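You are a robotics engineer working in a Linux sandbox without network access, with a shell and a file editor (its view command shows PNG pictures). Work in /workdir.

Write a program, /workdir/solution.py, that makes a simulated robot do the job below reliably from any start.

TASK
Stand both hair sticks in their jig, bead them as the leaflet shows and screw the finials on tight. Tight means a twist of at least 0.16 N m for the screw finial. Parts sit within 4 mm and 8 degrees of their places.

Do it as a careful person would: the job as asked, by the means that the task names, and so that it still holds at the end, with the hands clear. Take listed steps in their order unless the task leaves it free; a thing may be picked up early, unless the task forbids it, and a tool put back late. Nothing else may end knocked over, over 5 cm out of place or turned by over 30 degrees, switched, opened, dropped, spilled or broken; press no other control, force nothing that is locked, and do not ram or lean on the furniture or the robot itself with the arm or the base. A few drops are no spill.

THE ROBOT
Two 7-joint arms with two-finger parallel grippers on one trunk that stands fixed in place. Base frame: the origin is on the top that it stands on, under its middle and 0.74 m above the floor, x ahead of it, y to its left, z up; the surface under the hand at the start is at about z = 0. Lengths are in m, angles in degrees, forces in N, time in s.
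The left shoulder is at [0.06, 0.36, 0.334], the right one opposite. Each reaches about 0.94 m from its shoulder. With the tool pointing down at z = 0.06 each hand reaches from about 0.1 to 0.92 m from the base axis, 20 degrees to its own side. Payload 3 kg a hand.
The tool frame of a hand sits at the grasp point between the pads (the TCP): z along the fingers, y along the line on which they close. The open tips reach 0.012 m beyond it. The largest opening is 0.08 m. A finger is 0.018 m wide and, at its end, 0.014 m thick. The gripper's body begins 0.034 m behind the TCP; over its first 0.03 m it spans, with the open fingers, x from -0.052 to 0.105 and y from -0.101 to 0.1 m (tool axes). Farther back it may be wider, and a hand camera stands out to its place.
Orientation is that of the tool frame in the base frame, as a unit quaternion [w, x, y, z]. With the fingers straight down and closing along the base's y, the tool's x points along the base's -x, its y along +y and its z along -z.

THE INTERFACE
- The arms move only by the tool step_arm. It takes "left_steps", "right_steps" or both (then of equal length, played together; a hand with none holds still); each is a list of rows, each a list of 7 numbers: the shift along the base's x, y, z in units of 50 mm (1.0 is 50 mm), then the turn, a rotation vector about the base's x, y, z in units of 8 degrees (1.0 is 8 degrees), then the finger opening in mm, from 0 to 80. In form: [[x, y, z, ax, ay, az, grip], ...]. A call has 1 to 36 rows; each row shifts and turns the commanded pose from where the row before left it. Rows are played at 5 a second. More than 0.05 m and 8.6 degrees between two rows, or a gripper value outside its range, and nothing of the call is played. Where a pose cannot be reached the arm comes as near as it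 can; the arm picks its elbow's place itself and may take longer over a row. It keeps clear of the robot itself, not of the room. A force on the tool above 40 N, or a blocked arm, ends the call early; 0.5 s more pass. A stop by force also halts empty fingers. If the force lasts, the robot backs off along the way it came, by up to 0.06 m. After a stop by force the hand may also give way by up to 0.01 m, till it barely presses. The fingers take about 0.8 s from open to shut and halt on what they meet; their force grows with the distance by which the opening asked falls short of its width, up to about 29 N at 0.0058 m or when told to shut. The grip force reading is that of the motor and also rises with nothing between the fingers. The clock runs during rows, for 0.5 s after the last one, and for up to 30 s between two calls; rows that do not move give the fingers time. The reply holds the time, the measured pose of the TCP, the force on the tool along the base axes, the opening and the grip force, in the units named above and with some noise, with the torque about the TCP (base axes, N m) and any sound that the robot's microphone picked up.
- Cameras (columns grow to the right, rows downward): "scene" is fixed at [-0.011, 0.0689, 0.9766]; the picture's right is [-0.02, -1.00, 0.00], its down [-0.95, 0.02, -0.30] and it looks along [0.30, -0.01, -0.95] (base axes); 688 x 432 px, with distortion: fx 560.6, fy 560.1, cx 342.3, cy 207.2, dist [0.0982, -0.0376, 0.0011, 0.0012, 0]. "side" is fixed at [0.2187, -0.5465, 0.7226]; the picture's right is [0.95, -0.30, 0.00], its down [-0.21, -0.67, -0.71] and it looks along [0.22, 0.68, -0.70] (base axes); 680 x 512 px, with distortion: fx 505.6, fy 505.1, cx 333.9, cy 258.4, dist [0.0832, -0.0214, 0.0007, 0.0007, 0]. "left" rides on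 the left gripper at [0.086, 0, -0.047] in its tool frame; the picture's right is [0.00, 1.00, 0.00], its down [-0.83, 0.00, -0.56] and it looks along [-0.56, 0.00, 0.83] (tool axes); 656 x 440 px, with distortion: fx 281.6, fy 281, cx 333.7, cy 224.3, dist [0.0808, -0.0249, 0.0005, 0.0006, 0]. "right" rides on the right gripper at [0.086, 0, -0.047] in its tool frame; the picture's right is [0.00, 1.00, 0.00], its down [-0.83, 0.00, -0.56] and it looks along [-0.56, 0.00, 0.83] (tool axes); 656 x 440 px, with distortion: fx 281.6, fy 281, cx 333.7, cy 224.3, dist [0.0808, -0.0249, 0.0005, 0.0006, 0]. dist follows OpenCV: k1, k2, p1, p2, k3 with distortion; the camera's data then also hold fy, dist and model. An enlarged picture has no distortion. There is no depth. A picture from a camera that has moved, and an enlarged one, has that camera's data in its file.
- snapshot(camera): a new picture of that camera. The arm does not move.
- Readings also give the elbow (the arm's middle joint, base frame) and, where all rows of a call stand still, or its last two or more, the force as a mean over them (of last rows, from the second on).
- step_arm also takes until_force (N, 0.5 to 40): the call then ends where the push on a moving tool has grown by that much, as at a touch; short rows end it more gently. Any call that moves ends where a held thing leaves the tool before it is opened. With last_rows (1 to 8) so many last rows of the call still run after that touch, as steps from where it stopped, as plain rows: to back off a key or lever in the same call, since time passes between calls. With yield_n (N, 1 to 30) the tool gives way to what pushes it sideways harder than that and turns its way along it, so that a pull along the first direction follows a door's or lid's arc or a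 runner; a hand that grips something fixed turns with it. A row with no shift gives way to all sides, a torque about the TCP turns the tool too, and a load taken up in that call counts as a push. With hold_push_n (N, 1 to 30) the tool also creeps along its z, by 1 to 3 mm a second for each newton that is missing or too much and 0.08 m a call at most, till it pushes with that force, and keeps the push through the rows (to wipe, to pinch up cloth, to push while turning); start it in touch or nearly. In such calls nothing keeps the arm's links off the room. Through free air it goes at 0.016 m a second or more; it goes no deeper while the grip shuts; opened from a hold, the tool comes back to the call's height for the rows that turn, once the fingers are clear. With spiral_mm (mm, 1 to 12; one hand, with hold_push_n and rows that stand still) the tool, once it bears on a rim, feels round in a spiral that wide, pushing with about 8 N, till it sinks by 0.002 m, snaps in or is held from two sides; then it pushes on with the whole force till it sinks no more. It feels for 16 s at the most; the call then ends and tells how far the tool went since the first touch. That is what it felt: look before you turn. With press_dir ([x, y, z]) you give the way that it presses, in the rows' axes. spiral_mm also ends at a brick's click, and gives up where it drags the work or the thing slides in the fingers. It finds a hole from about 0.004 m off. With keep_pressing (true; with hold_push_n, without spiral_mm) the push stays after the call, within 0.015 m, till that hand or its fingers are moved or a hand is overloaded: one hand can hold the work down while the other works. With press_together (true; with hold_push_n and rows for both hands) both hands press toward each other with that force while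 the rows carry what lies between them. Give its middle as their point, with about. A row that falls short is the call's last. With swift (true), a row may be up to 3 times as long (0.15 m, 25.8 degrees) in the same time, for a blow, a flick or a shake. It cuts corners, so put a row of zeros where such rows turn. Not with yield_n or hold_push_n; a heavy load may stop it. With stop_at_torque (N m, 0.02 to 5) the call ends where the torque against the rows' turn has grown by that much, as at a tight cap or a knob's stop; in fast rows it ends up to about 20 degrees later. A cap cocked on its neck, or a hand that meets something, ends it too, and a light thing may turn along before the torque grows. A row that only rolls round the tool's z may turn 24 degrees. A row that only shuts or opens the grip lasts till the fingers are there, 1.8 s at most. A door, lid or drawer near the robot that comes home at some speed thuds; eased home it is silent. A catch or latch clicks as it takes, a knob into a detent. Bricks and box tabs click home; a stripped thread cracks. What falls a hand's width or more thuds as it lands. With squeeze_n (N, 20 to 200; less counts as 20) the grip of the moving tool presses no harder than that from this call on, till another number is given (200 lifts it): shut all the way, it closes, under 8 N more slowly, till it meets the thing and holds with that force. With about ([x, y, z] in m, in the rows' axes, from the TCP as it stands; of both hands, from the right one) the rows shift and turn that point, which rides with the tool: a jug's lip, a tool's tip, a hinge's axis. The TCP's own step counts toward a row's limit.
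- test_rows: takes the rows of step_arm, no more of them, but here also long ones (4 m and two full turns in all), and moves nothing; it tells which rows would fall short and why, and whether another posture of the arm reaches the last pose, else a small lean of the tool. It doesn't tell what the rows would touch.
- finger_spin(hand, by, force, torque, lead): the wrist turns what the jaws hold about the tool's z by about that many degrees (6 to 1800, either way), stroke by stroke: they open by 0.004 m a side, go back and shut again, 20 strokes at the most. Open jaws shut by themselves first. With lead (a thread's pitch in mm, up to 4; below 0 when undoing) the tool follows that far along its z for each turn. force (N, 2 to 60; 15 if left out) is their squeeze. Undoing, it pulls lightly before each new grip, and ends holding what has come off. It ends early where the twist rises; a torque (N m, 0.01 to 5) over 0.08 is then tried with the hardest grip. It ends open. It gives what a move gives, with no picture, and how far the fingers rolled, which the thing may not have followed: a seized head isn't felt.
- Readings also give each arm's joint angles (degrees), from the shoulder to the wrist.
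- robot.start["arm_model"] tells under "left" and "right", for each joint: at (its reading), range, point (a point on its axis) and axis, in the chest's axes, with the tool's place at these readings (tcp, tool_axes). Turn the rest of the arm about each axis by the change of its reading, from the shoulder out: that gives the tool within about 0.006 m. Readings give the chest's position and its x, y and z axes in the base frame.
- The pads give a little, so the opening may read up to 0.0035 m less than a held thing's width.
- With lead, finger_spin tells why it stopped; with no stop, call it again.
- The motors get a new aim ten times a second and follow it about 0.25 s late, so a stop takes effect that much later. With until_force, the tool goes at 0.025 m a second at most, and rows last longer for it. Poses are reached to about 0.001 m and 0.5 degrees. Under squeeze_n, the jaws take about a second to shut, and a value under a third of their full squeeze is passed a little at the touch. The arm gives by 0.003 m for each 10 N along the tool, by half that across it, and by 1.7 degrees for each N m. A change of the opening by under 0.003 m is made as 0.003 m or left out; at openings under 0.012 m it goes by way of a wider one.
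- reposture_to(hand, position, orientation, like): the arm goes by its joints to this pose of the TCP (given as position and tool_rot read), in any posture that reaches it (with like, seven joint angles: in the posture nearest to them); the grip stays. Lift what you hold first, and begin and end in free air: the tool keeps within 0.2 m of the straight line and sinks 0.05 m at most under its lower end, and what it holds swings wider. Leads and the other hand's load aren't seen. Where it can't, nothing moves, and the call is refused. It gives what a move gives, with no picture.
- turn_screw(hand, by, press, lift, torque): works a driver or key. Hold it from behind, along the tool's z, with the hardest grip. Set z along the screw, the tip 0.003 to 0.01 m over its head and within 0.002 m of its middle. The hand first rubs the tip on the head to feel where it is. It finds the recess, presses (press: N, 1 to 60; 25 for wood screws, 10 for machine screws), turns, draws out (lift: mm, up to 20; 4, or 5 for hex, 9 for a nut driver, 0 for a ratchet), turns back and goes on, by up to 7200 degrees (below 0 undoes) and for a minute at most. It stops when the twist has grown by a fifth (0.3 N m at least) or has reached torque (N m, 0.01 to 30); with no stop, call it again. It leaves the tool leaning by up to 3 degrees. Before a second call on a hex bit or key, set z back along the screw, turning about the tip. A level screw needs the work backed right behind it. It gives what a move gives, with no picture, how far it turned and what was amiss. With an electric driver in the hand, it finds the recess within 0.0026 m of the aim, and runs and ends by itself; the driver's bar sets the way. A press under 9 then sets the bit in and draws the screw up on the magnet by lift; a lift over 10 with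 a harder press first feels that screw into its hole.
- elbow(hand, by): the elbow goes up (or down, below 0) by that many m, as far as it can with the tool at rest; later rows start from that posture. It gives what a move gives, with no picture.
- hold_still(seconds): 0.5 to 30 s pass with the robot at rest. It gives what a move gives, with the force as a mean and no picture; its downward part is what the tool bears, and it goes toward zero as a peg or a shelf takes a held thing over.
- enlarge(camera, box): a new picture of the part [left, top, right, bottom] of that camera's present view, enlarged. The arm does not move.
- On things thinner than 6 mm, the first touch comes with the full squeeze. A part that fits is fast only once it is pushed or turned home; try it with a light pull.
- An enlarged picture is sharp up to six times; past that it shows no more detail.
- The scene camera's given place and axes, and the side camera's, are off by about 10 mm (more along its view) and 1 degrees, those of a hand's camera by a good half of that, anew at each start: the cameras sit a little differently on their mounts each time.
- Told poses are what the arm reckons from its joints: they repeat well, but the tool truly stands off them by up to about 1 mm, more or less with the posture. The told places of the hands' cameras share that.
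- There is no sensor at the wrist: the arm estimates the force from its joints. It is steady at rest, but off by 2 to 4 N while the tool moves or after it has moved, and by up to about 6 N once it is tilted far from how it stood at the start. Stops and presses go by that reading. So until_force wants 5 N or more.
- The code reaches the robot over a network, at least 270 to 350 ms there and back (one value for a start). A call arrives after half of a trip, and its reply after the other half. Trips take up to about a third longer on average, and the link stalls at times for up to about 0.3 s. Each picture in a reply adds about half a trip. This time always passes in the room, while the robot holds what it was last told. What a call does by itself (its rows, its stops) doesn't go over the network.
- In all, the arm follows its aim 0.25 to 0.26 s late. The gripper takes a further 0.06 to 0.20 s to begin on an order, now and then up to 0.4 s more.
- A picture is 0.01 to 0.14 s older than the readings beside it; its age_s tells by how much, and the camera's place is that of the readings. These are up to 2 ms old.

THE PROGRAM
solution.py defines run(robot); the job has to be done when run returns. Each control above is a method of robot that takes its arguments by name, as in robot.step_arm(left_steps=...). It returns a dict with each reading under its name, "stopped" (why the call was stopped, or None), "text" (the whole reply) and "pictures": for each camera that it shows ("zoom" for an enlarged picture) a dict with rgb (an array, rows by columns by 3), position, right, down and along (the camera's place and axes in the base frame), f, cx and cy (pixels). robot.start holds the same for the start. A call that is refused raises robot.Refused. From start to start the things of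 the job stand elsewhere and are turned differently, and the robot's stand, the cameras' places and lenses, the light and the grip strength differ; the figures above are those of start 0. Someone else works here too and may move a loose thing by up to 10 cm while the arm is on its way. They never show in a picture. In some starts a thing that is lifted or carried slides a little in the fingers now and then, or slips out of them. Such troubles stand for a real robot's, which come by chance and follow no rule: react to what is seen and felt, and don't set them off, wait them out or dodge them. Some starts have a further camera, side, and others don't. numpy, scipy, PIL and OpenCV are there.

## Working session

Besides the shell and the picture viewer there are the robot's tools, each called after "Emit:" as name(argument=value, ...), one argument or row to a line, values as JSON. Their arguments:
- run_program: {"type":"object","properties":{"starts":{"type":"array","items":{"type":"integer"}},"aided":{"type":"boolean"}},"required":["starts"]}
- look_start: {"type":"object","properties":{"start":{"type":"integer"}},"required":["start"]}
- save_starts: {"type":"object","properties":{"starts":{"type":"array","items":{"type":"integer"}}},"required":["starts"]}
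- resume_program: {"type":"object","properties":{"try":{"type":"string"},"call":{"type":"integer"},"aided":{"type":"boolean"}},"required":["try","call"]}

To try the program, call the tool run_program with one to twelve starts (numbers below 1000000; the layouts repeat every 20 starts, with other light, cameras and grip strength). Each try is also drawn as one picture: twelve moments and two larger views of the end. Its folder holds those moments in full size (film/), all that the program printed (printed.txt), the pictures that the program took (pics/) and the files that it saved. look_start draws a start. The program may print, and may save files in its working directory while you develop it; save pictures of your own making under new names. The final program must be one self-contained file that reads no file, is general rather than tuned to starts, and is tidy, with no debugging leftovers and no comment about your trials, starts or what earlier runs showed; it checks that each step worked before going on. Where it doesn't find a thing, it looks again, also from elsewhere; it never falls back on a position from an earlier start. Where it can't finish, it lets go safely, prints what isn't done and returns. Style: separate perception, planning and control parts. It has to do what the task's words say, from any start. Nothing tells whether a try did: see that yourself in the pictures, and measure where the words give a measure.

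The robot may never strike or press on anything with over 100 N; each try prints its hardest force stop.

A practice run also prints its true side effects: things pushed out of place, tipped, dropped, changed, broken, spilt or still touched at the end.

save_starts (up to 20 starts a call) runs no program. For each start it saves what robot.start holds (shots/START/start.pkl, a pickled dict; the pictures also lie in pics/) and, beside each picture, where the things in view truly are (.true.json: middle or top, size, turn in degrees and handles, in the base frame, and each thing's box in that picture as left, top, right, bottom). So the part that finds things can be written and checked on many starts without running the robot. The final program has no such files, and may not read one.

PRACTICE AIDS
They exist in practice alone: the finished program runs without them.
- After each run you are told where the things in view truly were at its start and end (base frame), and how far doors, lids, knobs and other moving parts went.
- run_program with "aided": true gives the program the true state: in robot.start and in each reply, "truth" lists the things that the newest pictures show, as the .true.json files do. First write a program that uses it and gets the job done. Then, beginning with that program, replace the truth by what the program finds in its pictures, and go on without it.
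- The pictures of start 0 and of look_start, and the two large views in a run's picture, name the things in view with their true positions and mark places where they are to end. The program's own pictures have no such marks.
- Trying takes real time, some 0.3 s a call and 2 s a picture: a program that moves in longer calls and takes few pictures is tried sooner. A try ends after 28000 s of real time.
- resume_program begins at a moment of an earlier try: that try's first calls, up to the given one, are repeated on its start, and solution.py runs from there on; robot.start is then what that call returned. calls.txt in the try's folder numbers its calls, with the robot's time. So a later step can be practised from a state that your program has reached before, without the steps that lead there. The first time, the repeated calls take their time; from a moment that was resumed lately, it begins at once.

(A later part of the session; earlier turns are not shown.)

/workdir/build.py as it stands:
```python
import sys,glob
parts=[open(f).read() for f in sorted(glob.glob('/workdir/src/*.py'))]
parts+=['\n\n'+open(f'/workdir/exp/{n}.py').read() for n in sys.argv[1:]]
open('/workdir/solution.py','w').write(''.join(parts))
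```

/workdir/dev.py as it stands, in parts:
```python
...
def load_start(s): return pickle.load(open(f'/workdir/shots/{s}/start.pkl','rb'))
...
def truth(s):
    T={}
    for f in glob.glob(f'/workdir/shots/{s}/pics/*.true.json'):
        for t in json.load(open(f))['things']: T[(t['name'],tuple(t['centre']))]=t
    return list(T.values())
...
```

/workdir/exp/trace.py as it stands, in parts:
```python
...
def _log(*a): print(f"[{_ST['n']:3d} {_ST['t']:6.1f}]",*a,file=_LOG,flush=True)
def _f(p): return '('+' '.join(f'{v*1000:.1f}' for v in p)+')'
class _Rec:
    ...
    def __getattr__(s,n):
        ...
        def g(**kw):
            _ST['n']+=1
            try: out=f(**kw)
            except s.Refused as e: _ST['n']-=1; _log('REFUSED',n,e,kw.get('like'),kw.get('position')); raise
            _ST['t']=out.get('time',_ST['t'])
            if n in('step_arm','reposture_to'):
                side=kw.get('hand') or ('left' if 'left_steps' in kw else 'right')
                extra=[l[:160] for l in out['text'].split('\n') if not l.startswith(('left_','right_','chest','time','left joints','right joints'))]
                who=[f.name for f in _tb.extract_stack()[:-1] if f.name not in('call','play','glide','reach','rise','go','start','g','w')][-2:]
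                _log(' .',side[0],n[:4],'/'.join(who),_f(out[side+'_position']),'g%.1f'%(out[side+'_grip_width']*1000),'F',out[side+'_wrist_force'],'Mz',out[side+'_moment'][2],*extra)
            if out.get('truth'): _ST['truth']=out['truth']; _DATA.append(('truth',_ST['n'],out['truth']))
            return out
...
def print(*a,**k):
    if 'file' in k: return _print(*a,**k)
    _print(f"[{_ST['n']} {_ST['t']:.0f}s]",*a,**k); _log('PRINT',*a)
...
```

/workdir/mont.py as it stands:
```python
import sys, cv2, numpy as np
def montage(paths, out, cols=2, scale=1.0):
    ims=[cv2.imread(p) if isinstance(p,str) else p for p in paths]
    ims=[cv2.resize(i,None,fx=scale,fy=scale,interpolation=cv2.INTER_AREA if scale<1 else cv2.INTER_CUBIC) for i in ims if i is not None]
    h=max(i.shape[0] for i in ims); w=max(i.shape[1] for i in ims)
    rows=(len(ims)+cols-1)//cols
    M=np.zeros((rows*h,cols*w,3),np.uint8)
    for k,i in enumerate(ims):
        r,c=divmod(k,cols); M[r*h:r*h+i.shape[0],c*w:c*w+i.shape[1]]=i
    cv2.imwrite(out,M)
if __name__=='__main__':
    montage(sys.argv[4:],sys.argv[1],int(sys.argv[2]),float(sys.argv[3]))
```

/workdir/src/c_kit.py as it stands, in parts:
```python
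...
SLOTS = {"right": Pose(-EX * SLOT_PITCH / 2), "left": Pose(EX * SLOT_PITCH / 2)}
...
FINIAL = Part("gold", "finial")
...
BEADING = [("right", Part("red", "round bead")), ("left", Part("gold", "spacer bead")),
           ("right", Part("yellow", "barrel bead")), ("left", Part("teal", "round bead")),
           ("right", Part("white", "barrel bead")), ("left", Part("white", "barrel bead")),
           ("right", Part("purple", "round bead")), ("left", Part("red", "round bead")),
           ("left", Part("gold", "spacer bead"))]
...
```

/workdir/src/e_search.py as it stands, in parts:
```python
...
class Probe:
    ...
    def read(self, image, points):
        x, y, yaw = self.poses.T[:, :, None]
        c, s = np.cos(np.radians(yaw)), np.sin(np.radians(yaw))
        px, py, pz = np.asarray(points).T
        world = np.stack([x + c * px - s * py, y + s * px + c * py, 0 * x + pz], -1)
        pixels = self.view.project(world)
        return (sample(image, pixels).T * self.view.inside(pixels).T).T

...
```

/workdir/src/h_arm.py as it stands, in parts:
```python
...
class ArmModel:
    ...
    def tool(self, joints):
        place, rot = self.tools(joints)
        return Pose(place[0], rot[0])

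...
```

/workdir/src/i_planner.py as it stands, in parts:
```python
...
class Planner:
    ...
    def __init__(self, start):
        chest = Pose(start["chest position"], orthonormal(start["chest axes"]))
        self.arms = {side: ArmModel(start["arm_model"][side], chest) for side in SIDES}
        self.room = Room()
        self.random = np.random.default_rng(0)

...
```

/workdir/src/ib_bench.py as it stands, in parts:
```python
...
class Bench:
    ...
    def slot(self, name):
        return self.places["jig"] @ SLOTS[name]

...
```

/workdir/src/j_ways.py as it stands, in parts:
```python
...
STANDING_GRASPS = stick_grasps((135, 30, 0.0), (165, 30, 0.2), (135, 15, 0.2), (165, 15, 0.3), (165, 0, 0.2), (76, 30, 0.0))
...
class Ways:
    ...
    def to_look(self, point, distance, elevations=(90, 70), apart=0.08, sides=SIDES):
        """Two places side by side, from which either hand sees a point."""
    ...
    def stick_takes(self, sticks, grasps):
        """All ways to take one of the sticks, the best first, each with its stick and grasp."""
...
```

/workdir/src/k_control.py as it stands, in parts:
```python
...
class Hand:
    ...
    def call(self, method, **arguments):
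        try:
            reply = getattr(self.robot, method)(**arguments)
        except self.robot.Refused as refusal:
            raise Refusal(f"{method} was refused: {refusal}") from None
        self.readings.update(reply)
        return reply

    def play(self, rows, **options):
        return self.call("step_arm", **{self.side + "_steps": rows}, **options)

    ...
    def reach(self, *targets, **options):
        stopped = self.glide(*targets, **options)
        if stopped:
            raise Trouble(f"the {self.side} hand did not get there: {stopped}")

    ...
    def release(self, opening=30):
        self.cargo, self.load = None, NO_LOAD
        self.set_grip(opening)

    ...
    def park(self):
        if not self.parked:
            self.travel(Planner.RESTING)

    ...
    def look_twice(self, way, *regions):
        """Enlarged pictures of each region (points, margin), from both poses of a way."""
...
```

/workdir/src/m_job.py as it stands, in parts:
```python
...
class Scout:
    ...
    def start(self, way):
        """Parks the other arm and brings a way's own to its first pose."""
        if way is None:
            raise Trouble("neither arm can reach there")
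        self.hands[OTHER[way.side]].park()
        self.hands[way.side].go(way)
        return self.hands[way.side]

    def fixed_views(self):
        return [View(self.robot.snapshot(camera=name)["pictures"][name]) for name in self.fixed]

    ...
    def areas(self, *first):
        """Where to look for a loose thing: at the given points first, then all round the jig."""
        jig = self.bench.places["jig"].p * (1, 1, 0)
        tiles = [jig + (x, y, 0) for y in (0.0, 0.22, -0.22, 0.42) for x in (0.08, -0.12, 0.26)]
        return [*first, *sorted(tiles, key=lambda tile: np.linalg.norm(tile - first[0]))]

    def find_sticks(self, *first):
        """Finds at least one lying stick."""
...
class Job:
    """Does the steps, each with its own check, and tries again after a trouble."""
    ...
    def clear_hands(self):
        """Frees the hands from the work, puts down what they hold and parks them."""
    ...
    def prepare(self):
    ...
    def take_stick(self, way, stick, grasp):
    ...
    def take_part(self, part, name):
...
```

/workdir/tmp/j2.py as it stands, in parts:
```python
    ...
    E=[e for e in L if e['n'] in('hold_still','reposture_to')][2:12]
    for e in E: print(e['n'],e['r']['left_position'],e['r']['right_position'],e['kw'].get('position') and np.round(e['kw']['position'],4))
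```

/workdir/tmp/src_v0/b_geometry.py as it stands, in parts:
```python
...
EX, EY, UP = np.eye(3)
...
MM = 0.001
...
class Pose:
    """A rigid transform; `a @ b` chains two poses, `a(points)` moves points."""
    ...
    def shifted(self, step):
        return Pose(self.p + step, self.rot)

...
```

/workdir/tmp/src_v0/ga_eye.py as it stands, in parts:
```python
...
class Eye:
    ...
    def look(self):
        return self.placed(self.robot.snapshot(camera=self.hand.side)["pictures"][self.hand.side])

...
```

```bash
cd /workdir && python3 - <<'E'
exec(open('dev.py').read())
print({s:load_start(s)['left_position'] for s in (0,2,4,7,11)})
st=load_start(0); print(st['arm_model']['right']['range'])
p='exp/trace.py'; s=open(p).read()
s=s.replace("""'Mz',out[side+'_moment'][2],*extra)""","""'Mz',out[side+'_moment'][2],'gf',out[side+'_grasp_force'],*(['j',np.round(out[side+'_joint angles']).astype(int).tolist()] if n[0]=='r' else []),*extra)""")
s=s.replace("not in('call','play','glide','reach','rise','go','start','g','w')","not in('call','play','glide','reach','rise','go','start','g','w','follow','travel','_att2','attempt')")
open(p,'w').write(s)
E
cat > exp/e8.py <<'E'
def _refusals(job):
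    hand=job.hands['right']; job.hands['left'].park(); hand.park(); job.bench.room.solids.pop('unseen')
    def to(q):
        pose=hand.arm.tool(q); x,y,z,w=Rotation.from_matrix(pose.rot).as_quat().tolist()
        try: hand.call('reposture_to',hand='right',position=pose.p.tolist(),orientation=[w,x,y,z],like=[float(v) for v in q])
        except Trouble: return 'REF'
        return 'ok%.0f'%abs(hand.joints-q).max()
    base=np.array([20,-20,0,115,0,0,-80.])
    for q6 in (40,25,10,0,-15):
        out=[]
        for q5 in (0,-30,-60,-75,-90,-105,-120,-135):
            q=base.copy(); q[4],q[5]=q5,q6; out.append(to(q))
        print('q6',q6,out)
        for q5 in (-90,-45,0): to(np.array([20,-20,0,115,q5,45,-80.]))
    A=np.array([40,5,-10,94,-135,-20,-80.]); B=np.array([20,0,-1,92,33,106,-149.])
    for q in ([30,-10,0,100,0,-25,-80],[35,0,-5,100,-70,-25,-80],A): print(to(np.array(q,float)),end=' ')
    for sh in (.05,.1,.2,.3,.4,.5,.7,1):
        r=to(A+sh*(B-A)); print('share',sh,r,'back',to(A))
def _drops(job,seed):
    rnd=np.random.default_rng(seed); job.prepare(); b=job.bench
    for n in SLOTS: b.tips[n]=b.slot(n).shifted(UP*0.129)
    def drop(hand,share,z):
        a=hand.aim; hand.reach(Pose((*a.p[:2],max(z,a.p[2])),a.rot)); a=hand.aim
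        goal=b.places['jig'].p+np.r_[rnd.uniform(0.03,0.1),rnd.uniform(-.04,.04),0]; goal[2]=a.p[2]
        rows=hand.rows([Pose(goal,a.rot)],stride=0.03); k=int(share*len(rows))
        rows=[r[:6]+[0 if i<k else 40] for i,r in enumerate(rows)]
        r=hand.play(rows); hand.aim=hand.pose; hand.release(30); _log('DROP',_f(a.p),share,_f(hand.pose.p))
    for part in [p for _,p in BEADING]+[FINIAL,FINIAL]:
        try: drop(job.take_part(part,'right'),rnd.uniform(0,.7),rnd.uniform(.2,.3))
        except Trouble as t: print(t); job.clear_hands()
    for k in range(2):
        try:
            job.scout.find_sticks(b.places['rest'].p)
            far=[s for s in b.sticks if s.p[2]>0.02]
            drop(job.take_stick(*job.ways.stick_takes(far,STANDING_GRASPS)[0]),rnd.uniform(0,.7),rnd.uniform(.2,.3))
        except (Trouble,IndexError) as t: print(t); job.clear_hands()
    job.clear_hands(); job.scout.fixed_views(); 
    for h in job.hands.values(): h.eye.look()
    for area in job.scout.areas(b.places['jig'].p*(1,1,0)+(0.08,-0.1,0))[:6]:
        way=job.ways.to_look(area,0.3,(75,60))
        if way is None: continue
        hand=job.scout.start(way); hand.eye.look(); T=_ST['truth']
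        pts=[np.array(t['centre']) for t in T if ('bead' in t['name'] and 'board' not in t['name'] or 'finial' in t['name']) and np.linalg.norm(np.array(t['centre'])-area)<0.15]
        _log('AREA',_f(area),[_f(p) for p in pts])
        if pts: hand.look_twice(way,*[(p+rnd.normal(0,0.003,3),22*MM) for p in pts])
def _run(robot):
    job=Job(robot); key=int(sum(robot.start['left_position'])*1e4)
    if abs(robot.start['left_position'][0]-0.4266)<1e-3: _refusals(job)
    else: _drops(job,key)
E
python3 build.py trace e8; python3 - <<'E'
exec(open('/workdir/dev.py').read()); print(truth(2)[0])
E
```

```text
{0: [0.4266, 0.2909, 0.3522], 2: [0.633, 0.1422, 0.344], 4: [0.4967, 0.3042, 0.2818], 7: [0.6192, 0.2345, 0.2976], 11: [0.5907, 0.1662, 0.3356]}
[[-164.0, 164.0], [-99.0, 99.0], [-164.0, 164.0], [6.0, 174.0], [-164.0, 164.0], [-33.0, 179.0], [-209.0, 119.0]]
{'name': 'hair stick', 'centre': [0.333, 0.215, 0.025], 'size': [0.012, 0.012, 0.184], 'yaw': 23.0, 'tilt': 90, 'foot_top_z': [0.019, 0.031]}
```

Emit:
run_program(
  starts=[0,2,4,7],
  aided=true,
)

```text
start 0: the program ran to its end; ended at 151 s after 77 calls; force stops 0; side effects: none; picture: runs/018_start0/film.png
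truly, at the start (base frame, m): hair stick middle [0.238, 0.312, 0.025], turned 15.0 degrees; spacer bead middle [0.303, -0.137, 0.024], turned -66.0 degrees; round bead middle [0.236, -0.222, 0.028], turned -66.0 degrees; barrel bead middle [0.239, -0.111, 0.028], turned -66.0 degrees; round bead middle [0.347, -0.117, 0.028], turned -66.0 degrees; spacer bead middle [0.279, -0.202, 0.024], turned -66.0 degrees; hair stick middle [0.287, 0.324, 0.025], turned 15.0 degrees; round bead middle [0.195, -0.131, 0.028], turned -66.0 degrees; barrel bead middle [0.323, -0.183, 0.028], turned -66.0 degrees; barrel bead middle [0.259, -0.157, 0.028], turned -66.0 degrees; round bead middle [0.326, -0.072, 0.028], turned -66.0 degrees; screw finial middle [0.215, -0.176, 0.03], turned 114.0 degrees; screw finial middle [0.367, -0.163, 0.03], turned 114.0 degrees; leaflet middle [0.59, 0.056, 0.133], turned -81.0 degrees; stick rest middle [0.258, 0.334, 0.011], turned -75.0 degrees; bead board middle [0.281, -0.147, 0.013], turned -66.0 degrees
truly, at the end (base frame, m): hair stick middle [0.238, 0.312, 0.025], turned 15.0 degrees; spacer bead middle [0.303, -0.137, 0.024], turned -66.0 degrees; round bead middle [0.236, -0.222, 0.028], turned -66.0 degrees; barrel bead middle [0.239, -0.111, 0.028], turned -66.0 degrees; round bead middle [0.347, -0.117, 0.028], turned -66.0 degrees; spacer bead middle [0.279, -0.202, 0.024], turned -66.0 degrees; hair stick middle [0.287, 0.324, 0.025], turned 15.0 degrees; round bead middle [0.195, -0.131, 0.028], turned -66.0 degrees; barrel bead middle [0.323, -0.183, 0.028], turned -66.0 degrees; barrel bead middle [0.259, -0.157, 0.028], turned -66.0 degrees; round bead middle [0.326, -0.072, 0.028], turned -66.0 degrees; screw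 finial middle [0.215, -0.176, 0.03], turned 114.0 degrees; screw finial middle [0.367, -0.163, 0.03], turned 114.0 degrees; leaflet middle [0.59, 0.056, 0.133], turned -81.0 degrees
[11 20s] q6 40 ['ok1', 'ok2', 'ok1', 'ok1', 'ok1', 'ok4', 'ok2', 'ok3']
[22 38s] q6 25 ['ok1', 'ok2', 'ok2', 'ok1', 'ok1', 'ok3', 'ok2', 'ok2']
[33 56s] q6 10 ['ok3', 'ok2', 'ok2', 'ok2', 'ok2', 'ok1', 'ok1', 'ok1']
[44 74s] q6 0 ['ok3', 'ok0', 'ok2', 'ok2', 'ok1', 'ok1', 'ok2', 'ok1']
[55 94s] q6 -15 ['ok1', 'ok13', 'ok7', 'ok2', 'ok1', 'ok1', 'ok1', 'ok9']
[59 104s] ok1 [60 106s] ok0 [61 109s] ok2 [63 111s] share 0.05 ok4 back ok2
[65 114s] share 0.1 ok2 back ok4
[67 118s] share 0.2 ok6 back ok5
[69 122s] share 0.3 ok10 back ok6
[71 127s] share 0.4 ok15 back ok6
[73 133s] share 0.5 ok9 back ok5
[75 141s] share 0.7 ok12 back ok6
[77 151s] share 1 ok13 back ok4
real 164s cpu 1s

start 2: the program ran to its end; ended at 391 s after 258 calls; force stops 0; side effects: none; picture: runs/018_start2/film.png
truly, at the start (base frame, m): hair stick middle [0.333, 0.215, 0.025], turned 23.0 degrees; spacer bead middle [0.389, -0.231, 0.024], turned -95.0 degrees; round bead middle [0.289, -0.273, 0.028], turned -95.0 degrees; barrel bead middle [0.345, -0.177, 0.028], turned -95.0 degrees; round bead middle [0.437, -0.235, 0.028], turned -95.0 degrees; spacer bead middle [0.337, -0.277, 0.024], turned -95.0 degrees; hair stick middle [0.379, 0.234, 0.025], turned 23.0 degrees; round bead middle [0.297, -0.173, 0.028], turned -95.0 degrees; barrel bead middle [0.385, -0.281, 0.028], turned -95.0 degrees; barrel bead middle [0.341, -0.227, 0.028], turned -95.0 degrees; round bead middle [0.441, -0.185, 0.028], turned -95.0 degrees; screw finial middle [0.293, -0.223, 0.03], turned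 85.0 degrees; screw finial middle [0.432, -0.285, 0.03], turned 85.0 degrees; bead board middle [0.365, -0.229, 0.013], turned -95.0 degrees; leaflet middle [0.617, -0.049, 0.133], turned -89.0 degrees; snap pearl middle [0.397, -0.5, 0.027], turned 90.0 degrees
truly, at the end (base frame, m): hair stick middle [0.336, 0.121, 0.011], turned -110.0 degrees; spacer bead middle [0.374, -0.175, 0.016], turned -94.0 degrees; round bead middle [0.313, -0.188, 0.02], turned 108.0 degrees; barrel bead middle [0.105, -0.291, 0.007], turned -50.0 degrees; round bead middle [0.214, 0.418, 0.008], turned 70.0 degrees; spacer bead middle [0.38, -0.45, 0.004], turned -14.0 degrees; hair stick middle [0.354, 0.083, 0.006], turned -162.0 degrees; round bead middle [0.464, 0.299, 0.008], turned 54.0 degrees; barrel bead middle [0.364, -0.192, 0.02], turned -99.0 degrees; barrel bead middle [0.392, -0.133, 0.007], turned -131.0 degrees; round bead middle [0.457, -0.122, 0.008], turned 161.0 degrees; screw finial middle [0.338, -0.137, 0.009], turned -131.0 degrees; screw finial middle [0.411, -0.212, 0.021], turned 73.0 degrees; bead board middle [0.365, -0.229, 0.013], turned -95.0 degrees; stick rest middle [0.35, 0.24, 0.011], turned -67.0 degrees
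real 530s cpu 40s

start 4: the program ran to its end; ended at 457 s after 284 calls; force stops 0; side effects: none; picture: runs/018_start4/film.png
truly, at the start (base frame, m): hair stick middle [0.229, 0.286, 0.025], turned -19.0 degrees; spacer bead middle [0.228, -0.148, 0.024], turned -51.0 degrees; round bead middle [0.185, -0.247, 0.028], turned -51.0 degrees; barrel bead middle [0.159, -0.139, 0.028], turned -51.0 degrees; round bead middle [0.265, -0.117, 0.028], turned -51.0 degrees; spacer bead middle [0.222, -0.217, 0.024], turned -51.0 degrees; hair stick middle [0.276, 0.269, 0.025], turned -19.0 degrees; round bead middle [0.122, -0.169, 0.028], turned -51.0 degrees; barrel bead middle [0.26, -0.186, 0.028], turned -51.0 degrees; barrel bead middle [0.191, -0.178, 0.028], turned -51.0 degrees; round bead middle [0.234, -0.078, 0.028], turned -51.0 degrees; screw finial middle [0.153, -0.208, 0.03], turned 129.0 degrees; screw finial middle [0.297, -0.156, 0.03], turned 129.0 degrees; leaflet middle [0.558, -0.069, 0.133], turned -78.0 degrees; stick rest middle [0.258, 0.293, 0.011], turned -109.0 degrees; snap pearl middle [0.397, -0.45, 0.027], turned 90.0 degrees
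truly, at the end (base frame, m): hair stick middle [0.259, 0.244, 0.021], turned -19.0 degrees; spacer bead middle [0.257, -0.095, 0.016], turned -47.0 degrees; round bead middle [0.185, -0.247, 0.028], turned -51.0 degrees; barrel bead middle [0.103, -0.046, 0.007], turned -30.0 degrees; round bead middle [0.037, -0.072, 0.008], turned 156.0 degrees; spacer bead middle [0.306, -0.067, 0.004], turned -56.0 degrees; hair stick middle [0.323, 0.193, 0.005], turned -19.0 degrees; round bead middle [0.122, -0.169, 0.028], turned -51.0 degrees; barrel bead middle [0.333, -0.045, 0.008], turned -43.0 degrees; barrel bead middle [0.162, -0.165, 0.019], turned 53.0 degrees; round bead middle [0.265, -0.039, 0.073], turned -38.0 degrees; screw finial middle [0.153, -0.208, 0.03], turned 129.0 degrees; screw finial middle [0.339, -0.066, 0.009], turned 37.0 degrees; bead board middle [0.209, -0.163, 0.013], turned -51.0 degrees; stick rest middle [0.258, 0.293, 0.011], turned -109.0 degrees
[77 129s] the left arm finds no way there
[122 217s] the left arm finds no way there
[147 270s] the left arm finds no way there
real 589s cpu 54s

start 7: the program ran to its end; ended at 417 s after 273 calls; force stops 0; side effects: none; picture: runs/018_start7/film.png
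truly, at the start (base frame, m): hair stick middle [0.264, 0.199, 0.025], turned 31.0 degrees; spacer bead middle [0.36, -0.209, 0.024], turned -58.0 degrees; round bead middle [0.305, -0.302, 0.028], turned -58.0 degrees; barrel bead middle [0.293, -0.192, 0.028], turned -58.0 degrees; round bead middle [0.401, -0.184, 0.028], turned -58.0 degrees; spacer bead middle [0.346, -0.277, 0.024], turned -58.0 degrees; hair stick middle [0.306, 0.225, 0.025], turned 31.0 degrees; round bead middle [0.252, -0.217, 0.028], turned -58.0 degrees; barrel bead middle [0.387, -0.252, 0.028], turned -58.0 degrees; barrel bead middle [0.319, -0.234, 0.028], turned -58.0 degrees; round bead middle [0.375, -0.141, 0.028], turned -58.0 degrees; screw finial middle [0.279, -0.26, 0.03], turned 122.0 degrees; screw finial middle [0.427, -0.226, 0.03], turned 122.0 degrees; leaflet middle [0.627, 0.039, 0.133], turned -89.0 degrees; bead board middle [0.34, -0.222, 0.013], turned -58.0 degrees; snap pearl middle [0.397, -0.5, 0.027], turned 90.0 degrees
truly, at the end (base frame, m): hair stick middle [0.315, 0.105, 0.011], turned -147.0 degrees; spacer bead middle [0.357, -0.136, 0.016], turned -58.0 degrees; round bead middle [0.524, -0.128, 0.008], turned -171.0 degrees; barrel bead middle [0.311, -0.12, 0.008], turned -56.0 degrees; round bead middle [0.327, -0.054, 0.008], turned -74.0 degrees; spacer bead middle [0.348, -0.118, 0.02], turned -51.0 degrees; hair stick middle [0.312, 0.087, 0.005], turned -137.0 degrees; round bead middle [0.314, -0.196, 0.02], turned -166.0 degrees; barrel bead middle [0.353, -0.331, 0.007], turned -38.0 degrees; barrel bead middle [0.345, -0.117, 0.008], turned -69.0 degrees; round bead middle [0.452, 0.303, 0.008], turned -34.0 degrees; screw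 finial middle [0.309, -0.138, 0.009], turned 35.0 degrees; screw finial middle [0.397, -0.139, 0.022], turned 122.0 degrees; bead board middle [0.34, -0.222, 0.013], turned -58.0 degrees; stick rest middle [0.276, 0.226, 0.011], turned -59.0 degrees
real 554s cpu 39s
```

```bash
cd /workdir; ls; wc -l src/*.py; cat src/m_job.py
```

```text
build.py
dev.py
ed.py
exp
meas.py
mont.py
pics
runs
rv.py
shots
solution.py
src
start0
tmp
tv.py
   14 src/a_head.py
  104 src/b_geometry.py
   67 src/c_kit.py
  112 src/d_view.py
  146 src/e_search.py
  113 src/f_fit.py
  122 src/g_shapes.py
   65 src/ga_eye.py
  120 src/gb_find.py
  137 src/h_arm.py
  124 src/i_planner.py
   79 src/ib_bench.py
  252 src/j_ways.py
  199 src/k_control.py
  473 src/m_job.py
 2127 total


# ======================================================================================
# Control: looking round
# ======================================================================================

class Scout:
    """Moves the hands to look at things, and enters what they see in the bench."""

    def __init__(self, robot, hands, ways):
        self.robot, self.hands, self.ways, self.bench = robot, hands, ways, ways.bench
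        self.fixed = [name for name in robot.start["pictures"] if name not in SIDES]

    def start(self, way):
        """Parks the other arm and brings a way's own to its first pose."""
        if way is None:
            raise Trouble("neither arm can reach there")
        self.hands[OTHER[way.side]].park()
        self.hands[way.side].go(way)
        return self.hands[way.side]

    def fixed_views(self):
        return [View(self.robot.snapshot(camera=name)["pictures"][name]) for name in self.fixed]

    def overviews(self):
        """Lists of views of the whole table, each from other places than the last."""
        for hand in self.hands.values():
            hand.park()
        yield [hand.eye.look() for hand in self.hands.values()]
        yield self.fixed_views()
        for y in (0.0, 0.35, -0.25, 0.7):
            way = self.ways.to_look(np.array([0.33, y, 0.0]), 0.5, (90, 75))
            if way:
                yield [self.start(way).eye.look()] + self.fixed_views()

    def survey(self, names):
        """Finds the larger things; views of the hands count for more, as their cameras' places are known."""
        wanted = list(names)
        for views in self.overviews():
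            for name in list(wanted):
                found = max((hit for view in views for hit in search(view, name)), key=lambda hit: hit[0], default=None)
                if found and (name != "jig" or found[0] > 0.87):
                    self.bench.place(name, level_jig(found[1]) if name == "jig" else found[1])
                    wanted.remove(name)
            if not wanted:
                return
        if set(wanted) - {"rest"} - set(self.bench.places):
            raise Trouble("cannot find the " + " or the ".join(wanted))

    def measure_jig(self):
        jig = self.bench.places["jig"]
        for elevations in ((70, 56), (90, 45), (62, 80)):
            way = self.ways.to_look(jig.p, 0.22, elevations, apart=0.1)
            views, = self.start(way).look_twice(way, (jig(JIG_SHAPE.points), 20 * MM))
            fit = find_jig(views, jig)
            if fit.support > 0.75:
                return self.bench.place("jig", fit.pose)
        raise Trouble("cannot make out the jig")

    def areas(self, *first):
        """Where to look for a loose thing: at the given points first, then all round the jig."""
        jig = self.bench.places["jig"].p * (1, 1, 0)
        tiles = [jig + (x, y, 0) for y in (0.0, 0.22, -0.22, 0.42) for x in (0.08, -0.12, 0.26)]
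        return [*first, *sorted(tiles, key=lambda tile: np.linalg.norm(tile - first[0]))]

    def find_sticks(self, *first):
        """Finds at least one lying stick."""
        for area in self.areas(*first):
            way = self.ways.to_look(area * (1, 1, 0), 0.3)
            if way is None:
                continue
            hand = self.start(way)
            view = hand.eye.look()
            for _, rest in search(view, "rest", area, 0.2)[:1]:
                self.bench.place("rest", rest)
            flats = stick_candidates(view, area)[:3]
            if not flats:
                continue
            regions = [(stick_ends(laid_stick(flat)), 25 * MM) for flat in flats]
            fits = [find_lying_stick(views, flat) for flat, views in zip(flats, hand.look_twice(way, *regions))]
            fits = [fit for fit in fits if fit.support > 0.68]
            for fit in sorted(fits, key=lambda fit: fit.support):
                self.bench.lay_stick(fit.pose)
            if fits:
                return
        raise Trouble("cannot find a stick")

    def read_board(self):
        """Finds the bead board and what stands on its pegs."""
        for elevations in ((62, 54), (75,), (48, 68)):
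            board = self.bench.places["board"]
            way = self.ways.to_look(board.p, 0.27, elevations)
            hand = self.start(way)
            found = search(hand.eye.look(), "board", board.p, 0.2)
            if not found:
                self.survey(["board"])
                continue
            self.bench.place("board", found[0][1])
            if found[0][1].gap(board)[0] < 0.04:
                pegs = found[0][1](PEGS)
                views, = hand.look_twice(way, (pegs, 22 * MM))
                found = [identify(views, Pose(peg)) for peg in pegs]
                self.bench.parts = [(part, fit.pose) for part, fit in filter(None, found)]
                return
        raise Trouble("cannot make out the bead board")

    def find_part(self, part):
        """The pose of a loose part."""
        for look in (None, self.read_board):
            if look:
                look()
            for known, pose in self.bench.parts:
                if known == part:
                    return pose
        raise Trouble(f"cannot find a {part}")


def level_jig(flat):
    return Pose.flat(*flat.p[:2], flat.yaw % 180, JIG_HEIGHT)


# ======================================================================================
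# Control: the steps of the job
# ======================================================================================

class Job:
    """Does the steps, each with its own check, and tries again after a trouble."""

    TRIES = 6

    def __init__(self, robot):
        readings = dict(robot.start)
        planner = Planner(robot.start)
        self.hands = {side: Hand(robot, side, readings, planner) for side in SIDES}
        self.bench = Bench(planner.room)
        self.ways = Ways(planner, self.bench, readings)
        self.scout = Scout(robot, self.hands, self.ways)

    def steps(self):
        """The name and the doing of each step, in order."""
        yield "look at the bench", self.prepare
        for name in SLOTS:
            yield f"stand the {name} stick", partial(self.stand_stick, name)
        for name, part in BEADING:
            yield f"thread a {part} on the {name} stick", partial(self.thread_bead, name, part)
        for name in SLOTS:
            yield f"screw a finial on the {name} stick", partial(self.fit_finial, name)

    def attempt(self, title, step):
        """Whether a step was done in the end."""
        for _ in range(self.TRIES):
            try:
                step()
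                return True
            except Trouble as trouble:
                print(f"Trouble at '{title}': {trouble}")
                self.clear_hands()
        return False

    def clear_hands(self):
        """Frees the hands from the work, puts down what they hold and parks them."""
        for act in (self.back_off, self.put_away, Hand.park):
            for hand in sorted(self.hands.values(), key=lambda hand: hand.cargo is not None):
                try:
                    act(hand)
                except Trouble as trouble:
                    print(f"Trouble at clearing the hands: {trouble}")
        self.bench.sticks, self.bench.parts = [], []

    def back_off(self, hand):
        if hand.parked:
            return
        if hand.cargo is None and hand.opening < OPEN - 4:
            hand.release(OPEN)
        if hand.pose.p[2] < 0.27:
            hand.aim = hand.pose
            hand.rise(min(0.27 - hand.pose.p[2], 0.08), stride=0.01)

    def put_away(self, hand):
        if hand.cargo:
            self.lay_down(self.ways.to_lay(hand.side, hand.cargo))

    def lay_down(self, way):
        """Lowers the cargo till it or the fingers all but touch the table, and lets go."""
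        hand = self.scout.start(way)
        points = np.r_[finger_points(hand.opening + 12), hand.cargo.held(hand.cargo.hull)]
        tool = way.poses[1].shifted(UP * (1.5 * MM - way.poses[1](points)[:, 2].min()))
        hand.reach(tool.shifted(UP * 0.015))
        hand.glide(tool, stride=0.002, until_force=6)
        hand.release(hand.opening + 12)
        hand.rise(0.08)

    def prepare(self):
        for hand in self.hands.values():
            hand.rise(max(0.42 - hand.pose.p[2], 0))
        for hand in self.hands.values():
            hand.park()
            for lean in (0, 25, -25):
                if not hand.eye.calibrated:
                    hand.travel(Planner.RESTING + (0, 0, 0, 0, 0, lean, 0))
                    hand.calibrate()
        self.scout.survey(["leaflet", "jig", "board", "rest"])
        self.scout.measure_jig()

    # ---------------------------------------------------------------- sticks

    def stand_stick(self, name):
        slot = self.bench.slot(name)
        if not self.bench.sticks:
            self.scout.find_sticks(self.bench.places.get("rest", slot).p)
        take = self.ways.to_take_for_standing(self.bench.sticks, slot)
        if take is None:
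            self.move_stick(slot)
            take = self.ways.to_take_for_standing(self.bench.sticks, slot)
        if take is None:
            raise Trouble("no hand can stand a stick from where it lies")
        hand = self.take_stick(*take)
        self.insert_stick(hand, name)

    def move_stick(self, slot):
        """Lays a stick where there is room to take it the right way."""
        takes = self.ways.stick_takes(self.bench.sticks, FETCHING_GRASPS)
        if not takes:
            raise Trouble("no hand can take a stick from where it lies")
        hand = self.take_stick(*takes[0])
        way = self.ways.to_lay_for_standing(hand.side, hand.cargo.held, slot)
        if way is None:
            raise Trouble("there is no room to lay the stick down")
        middle = (way.poses[1] @ hand.cargo.held)(STICK_MIDDLE)
        self.lay_down(way)
        self.scout.find_sticks(middle)

    def take_stick(self, way, stick, grasp):
        hand = self.hands[way.side]
        hand.set_grip(STICK_OPEN)
        self.scout.start(way)
        view = hand.eye.zoom(stick_ends(stick), 10 * MM)
        fit = find([view], STICK_SHAPE, stick, ((0, 3, 0.7), (1, 3, 0.7), (2, 3, 1)), 0.6, (1, 1, 1, 0.3, 0.3, FIXED), STICK_MIDDLE)
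        if fit.support < 0.55:
            raise Trouble("the stick is no longer where it lay")
        shift = (fit.pose(STICK_MIDDLE) - stick(STICK_MIDDLE)) * (1, 1, 0)
        tool = way.poses[-1].shifted(shift)
        hand.reach(tool.shifted(UP * 0.025))
        if hand.glide(tool, stride=0.005, until_force=7) and hand.pose.p[2] > tool.p[2] + 2 * MM:
            raise Trouble("the fingers met something on their way to the stick")
        self.bench.sticks.remove(stick)
        width = 4 * MM if grasp.on_rod else (8 if abs(stick.x[2]) < 0.7 else 5) * MM
        hand.take(stick.shifted(shift), width, STICK_SHAPE)
        hand.load = np.array([(*hand.cargo.held(UP * z), 0.008) for z in np.linspace(0, STICK_LENGTH, 13)])
        hand.reach(hand.aim.shifted(UP * 0.015), stride=0.005)
        hand.rise(0.1)
        hand.check_cargo()
        return hand

    def insert_stick(self, hand, name):
        """Lowers a stick into its slot while the other hand's camera watches the tip."""
        slot, watcher = self.bench.slot(name), self.hands[OTHER[hand.side]]
        way = self.ways.to_stand(hand.side, hand.cargo.held, slot)
        self.scout.start(way)
        watch = self.ways.to_watch(watcher.side, slot, way)
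        self.bench.reserve(name, 0.08)
        try:
            watcher.set_grip(80)
            watcher.go(watch)
            for miss in (0, 0, 0, 0.8, -0.8, 1.6, -1.6, 0):
                mouth = self.aim_stick(hand, watcher, watch, name)
                if mouth and self.lower_stick(hand, mouth.shifted(miss * MM * slot.y)):
                    break
            else:
                raise Trouble("the stick does not go into its slot")
        except Trouble:
            self.bench.room.solids.pop(name + " stick")
            raise
        self.bench.reserve(name)
        hand.release(OPEN)
        away = hand.aim.shifted(-0.035 * hand.aim.z)
        hand.reach(away, away.shifted(UP * 0.05), stride=0.015)
        self.check_standing(watcher, watch, name)
        watcher.park()

    def aim_stick(self, hand, watcher, watch, name):
        """Measures the held stick and its slot. Returns the slot, or None while the stick must be righted."""
        hand.check_cargo()
        slot, jig, stick = self.bench.slot(name), self.bench.places["jig"], hand.pose @ hand.cargo.held
        wide, close = watcher.look_twice(watch, (np.r_[stick(np.outer((0, COLLAR_TOP), UP)), [slot.p]], 30 * MM),
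                                         (np.array([stick.p, slot.p]), 12 * MM))
        pivot = UP * (stick.inverse()(hand.pose.p))[2]
        seen, mouth = find_hanging_stick(wide, close, stick, pivot), find_slot(wide, close, jig, SLOTS[name])
        if seen.support < 0.45 or mouth.support < 0.5:
            raise Trouble("cannot make out the stick over its slot")
        hand.cargo.held = hand.pose.inverse() @ seen.pose
        upright = Pose(mouth.pose.p, turn_onto(seen.pose.z, UP) @ seen.pose.rot)
        upright = upright.turned(turn(UP, wrap(slot.yaw - upright.yaw, 180)))
        hand.reach(upright.shifted(UP * 5 * MM) @ hand.cargo.held.inverse(), stride=0.012, rest=2)
        return upright if angle_between(seen.pose.z, UP) < 3 else None

    def lower_stick(self, hand, mouth):
        """Whether the stick went down to the bottom of its slot; if not, it is raised again."""
        tool = mouth @ hand.cargo.held.inverse()
        hand.glide(tool.shifted(UP * 3 * MM), tool.shifted(-UP * 8 * MM), stride=0.002, until_force=6)
        for force in (8, 14):
            hand.check_cargo()
            if 5 * MM < tool.p[2] - hand.pose.p[2] < SLOT_DEPTH - 3 * MM:
                hand.glide(tool.shifted(-UP * (SLOT_DEPTH + 6 * MM)), stride=0.004, until_force=force)
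        if tool.p[2] - hand.pose.p[2] > SLOT_DEPTH - 3 * MM:
            return True
        hand.reach(tool.shifted(UP * 8 * MM), stride=0.008, rest=2)
        return False

    def check_standing(self, watcher, watch, name):
        stood = self.bench.slot(name).shifted(-UP * SLOT_DEPTH)
        views, = watcher.look_twice(watch, (stood(np.outer((SLOT_DEPTH, STICK_LENGTH), UP)), 12 * MM))
        fit = find(views, STOOD_SHAPE, stood, ((0, 4, 1), (1, 4, 1), (2, 8, 1)), 0.7, (2, 2, 2, 1, 1, 5), UP * COLLAR_TOP)
        if fit.support < 0.4 or abs(fit.pose.p[2] - stood.p[2]) > 4 * MM:
            raise Trouble("the stick does not stand in its slot")
        self.bench.tips[name] = Pose(fit.pose(UP * STICK_LENGTH))

    # ---------------------------------------------------------------- beads

    def take_part(self, part, name):
        pose = self.scout.find_part(part)
        way = self.ways.to_take_part(part, pose, self.bench.tips[name])
        if way is None:
            raise Trouble(f"no hand can take the {part}")
        hand = self.hands[way.side]
        if abs(hand.opening - OPEN) > 3:
            hand.set_grip(OPEN)
        self.scout.start(way)
        fit = find_part([hand.eye.zoom(pose(part.middle), 13 * MM)], part, pose, (4, 4, 0.3))
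        if fit.support < 0.55:
            raise Trouble(f"the {part} is no longer where it stood")
        tool = way.poses[-1].shifted(fit.pose(part.middle) - pose(part.middle))
        if hand.glide(tool.shifted(UP * 0.025), tool, stride=0.005, until_force=8) and hand.pose.p[2] > tool.p[2] + 2 * MM:
            raise Trouble(f"the fingers met something on their way to the {part}")
        self.bench.parts = [entry for entry in self.bench.parts if entry[1] is not pose]
        hand.take(Pose(fit.pose.p, turn(UP, fit.pose.yaw if part is FINIAL else 0)), part.width, PART_SHAPES[part.kind])
        lifted = hand.aim.shifted(UP * 0.012)
        hand.reach(hand.aim.shifted(UP * 0.004), hand.aim.shifted(UP * 0.008), lifted, lifted.shifted(UP * 0.06))
        hand.check_cargo()
        hand.cargo.held = squared(hand.cargo.held)
        return hand

    def set_on_rod(self, hand, part, name, way, depth):
        """Brings a held part onto a rod's tip and at least so far down. Returns the tool's pose on the tip."""
        self.scout.start(way)
        looks = Way(way.side, way.poses[:2], way.joints, 0.0)
        for miss in (ORIGIN, ORIGIN, EX, -EX, EY, -EY):
            views, = hand.look_twice(looks, (self.bench.tips[name].p - 4 * MM * UP, 8 * MM))
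            tip = find_rod_tip(views, self.bench.tips[name], self.bench.bare(name))
            hand.check_cargo()
            held = find_held_part(hand.eye.zoom((hand.pose @ hand.cargo.held)(part.middle), 15 * MM), part, hand.cargo.held)
            if tip.support < 0.4 or held.support < 0.45:
                raise Trouble(f"cannot make out the {part} and the rod's tip")
            self.bench.tips[name], hand.cargo.held = tip.pose, held.pose
            tool = way.poses[2].turned(turn_onto((way.poses[2] @ held.pose).z, UP))
            tool = tool.shifted(tip.pose.p + 1.2 * MM * miss - tool(held.pose.p))
            hand.reach(tool.shifted(UP * 0.012), tool.shifted(UP * 3 * MM), stride=0.02, rest=2)
            hand.glide(tool.shifted(-UP * 7 * MM), stride=0.002, until_force=5)
            hand.check_cargo()
            if tool.p[2] - hand.pose.p[2] > depth:
                return tool
            hand.rise(0.025)
        raise Trouble(f"the {part} does not go onto the rod")

    def thread_bead(self, name, part):
        hand = self.take_part(part, name)
        way = self.ways.to_thread(hand.side, hand.cargo.held, self.bench.tips[name])
        tool = self.set_on_rod(hand, part, name, way, 5 * MM)
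        lowest = max(way.poses[-1].p[2], tool.p[2] - self.bench.bare(name) + 2 * MM)
        hand.glide(tool.shifted(UP * (lowest - tool.p[2])), stride=0.005, until_force=7)
        hand.release(OPEN)
        hand.reach(tool.shifted(UP * 0.03), rest=2)
        if not self.sits(hand, name, part):
            raise Trouble(f"the {part} does not sit on the stick")
        self.bench.beads[name].append(part)

    def sits(self, hand, name, part):
        """Whether a part is seen next above a stick's beads."""
        slot, tip = self.bench.slot(name), self.bench.tips[name]
        foot = Pose(tip.p + unit(slot.p - tip.p) * self.bench.bare(name))
        fit = find_part([hand.eye.zoom(foot(part.middle), 14 * MM)], part, foot, (3, 3, 0.5))
        return fit.support > 0.4

    # ---------------------------------------------------------------- finials

    def fit_finial(self, name):
        hand = self.take_part(FINIAL, name)
        way = self.ways.to_screw(hand.side, hand.cargo.held, self.bench.tips[name])
        tool = self.set_on_rod(hand, FINIAL, name, way, 1.5 * MM)
        centre = hand.pose(hand.cargo.held.p)
        shift = np.clip((self.bench.slot(name).p - centre) * (1, 1, 0), -2 * MM, 2 * MM)
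        start = Pose(hand.pose.p + shift, tool.rot)
        self.bench.reserve(name, 0.013)
        hand.cargo = None
        Screwing(hand, start, centre + shift, 30.0 * (len(way.poses) - 3)).run()
        hand.release(OPEN)
        hand.rise(0.04, rest=2)
        if not self.sits(hand, name, FINIAL):
            raise Trouble("the finial does not sit on the beads")


def squared(held):
    """A round part's pose in the tool's frame, turned about its bore so that its y lies along the tool's."""
    across = held.inverse().rot @ EY
    return held @ Pose.flat(0, 0, heading_of(across) - 90)


class Screwing:
    """Turns a finial down its rod, stroke by stroke, till the twist tells that it is tight."""

    PLAY = 21.0

    def __init__(self, hand, start, centre, span):
        self.hand, self.start, self.centre, self.span = hand, start, centre, span
        self.angle = self.turned = 0.0
        self.idle, self.twists = [], []

    def path(self, angle, lead):
        """Poses from the present angle to another, sinking with the thread if `lead`."""
        sunk = self.start.turned(turn(UP, -self.angle), self.centre).shifted(-UP * THREAD_PITCH * self.turned / 360)
        poses = orbit(sunk, self.centre, angle - self.angle)[1:]
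        sink = lead * THREAD_PITCH * (angle - self.angle) / 360
        return [pose.shifted(-UP * sink * (k + 1) / len(poses)) for k, pose in enumerate(poses)]

    def drive(self, angle, **options):
        poses = self.path(angle, True)
        stopped = self.hand.glide(*poses, **options)
        if stopped and "torque" not in stopped:
            raise Trouble(f"the turning was stopped: {stopped}")
        if stopped:
            now = -heading_of(self.hand.pose.rot @ self.start.rot.T @ EX)
            angle = self.angle + wrap(now - (self.angle + angle) / 2) + (angle - self.angle) / 2
        self.turned += angle - self.angle
        self.angle = angle
        return self.hand.twist - (np.median(self.idle) if self.idle else 0.0)

    def regrip(self):
        self.hand.set_grip(OPEN - 2)
        self.hand.reach(*self.path(0.0, False), swing=15, swift=True, rest=2)
        self.angle = 0.0
        self.hand.set_grip(0)
        if not 15 < self.hand.opening < 21:
            raise Trouble("the finial is not between the fingers")
        self.idle.append(self.hand.twist)

    def level(self):
        """The twist that the last small steps took: the mean of their higher half."""
        return float(np.mean(np.sort(self.twists[-8:])[-4:])) if len(self.twists) >= 8 else 0.0

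    def run(self):
        self.hand.reach(self.start)
        self.idle.append(self.hand.twist)
        twist = 0.0
        while not (twist > TIGHT and self.angle >= self.PLAY and self.level() > (0.24 if len(self.twists) < 30 else 0.2)):
            if self.turned > 11 * 360 or len(self.twists) > 60:
                raise Trouble("the finial does not come tight")
            if self.angle > self.span - 4:
                self.regrip()
            if self.turned > 4 * 360 and (twist > 0.1 or self.level() > 0.12 or 0 < len(self.twists) % 8 < 3):
                twist = self.drive(min(self.angle + 10, self.span), swing=4)
                self.twists.append(twist)
            else:
                twist = self.drive(self.span, swing=15, swift=True, stop_at_torque=0.15)
        self.hand.reach(*self.path(self.angle - self.PLAY, False), swing=4, rest=2)


def run(robot):
    job = Job(robot)
    steps = list(job.steps())
    while steps and job.attempt(*steps[0]):
        steps.pop(0)
    job.clear_hands()
    print("Not done: " + "; ".join(title for title, _ in steps) if steps else "Both hair sticks are done.")
```

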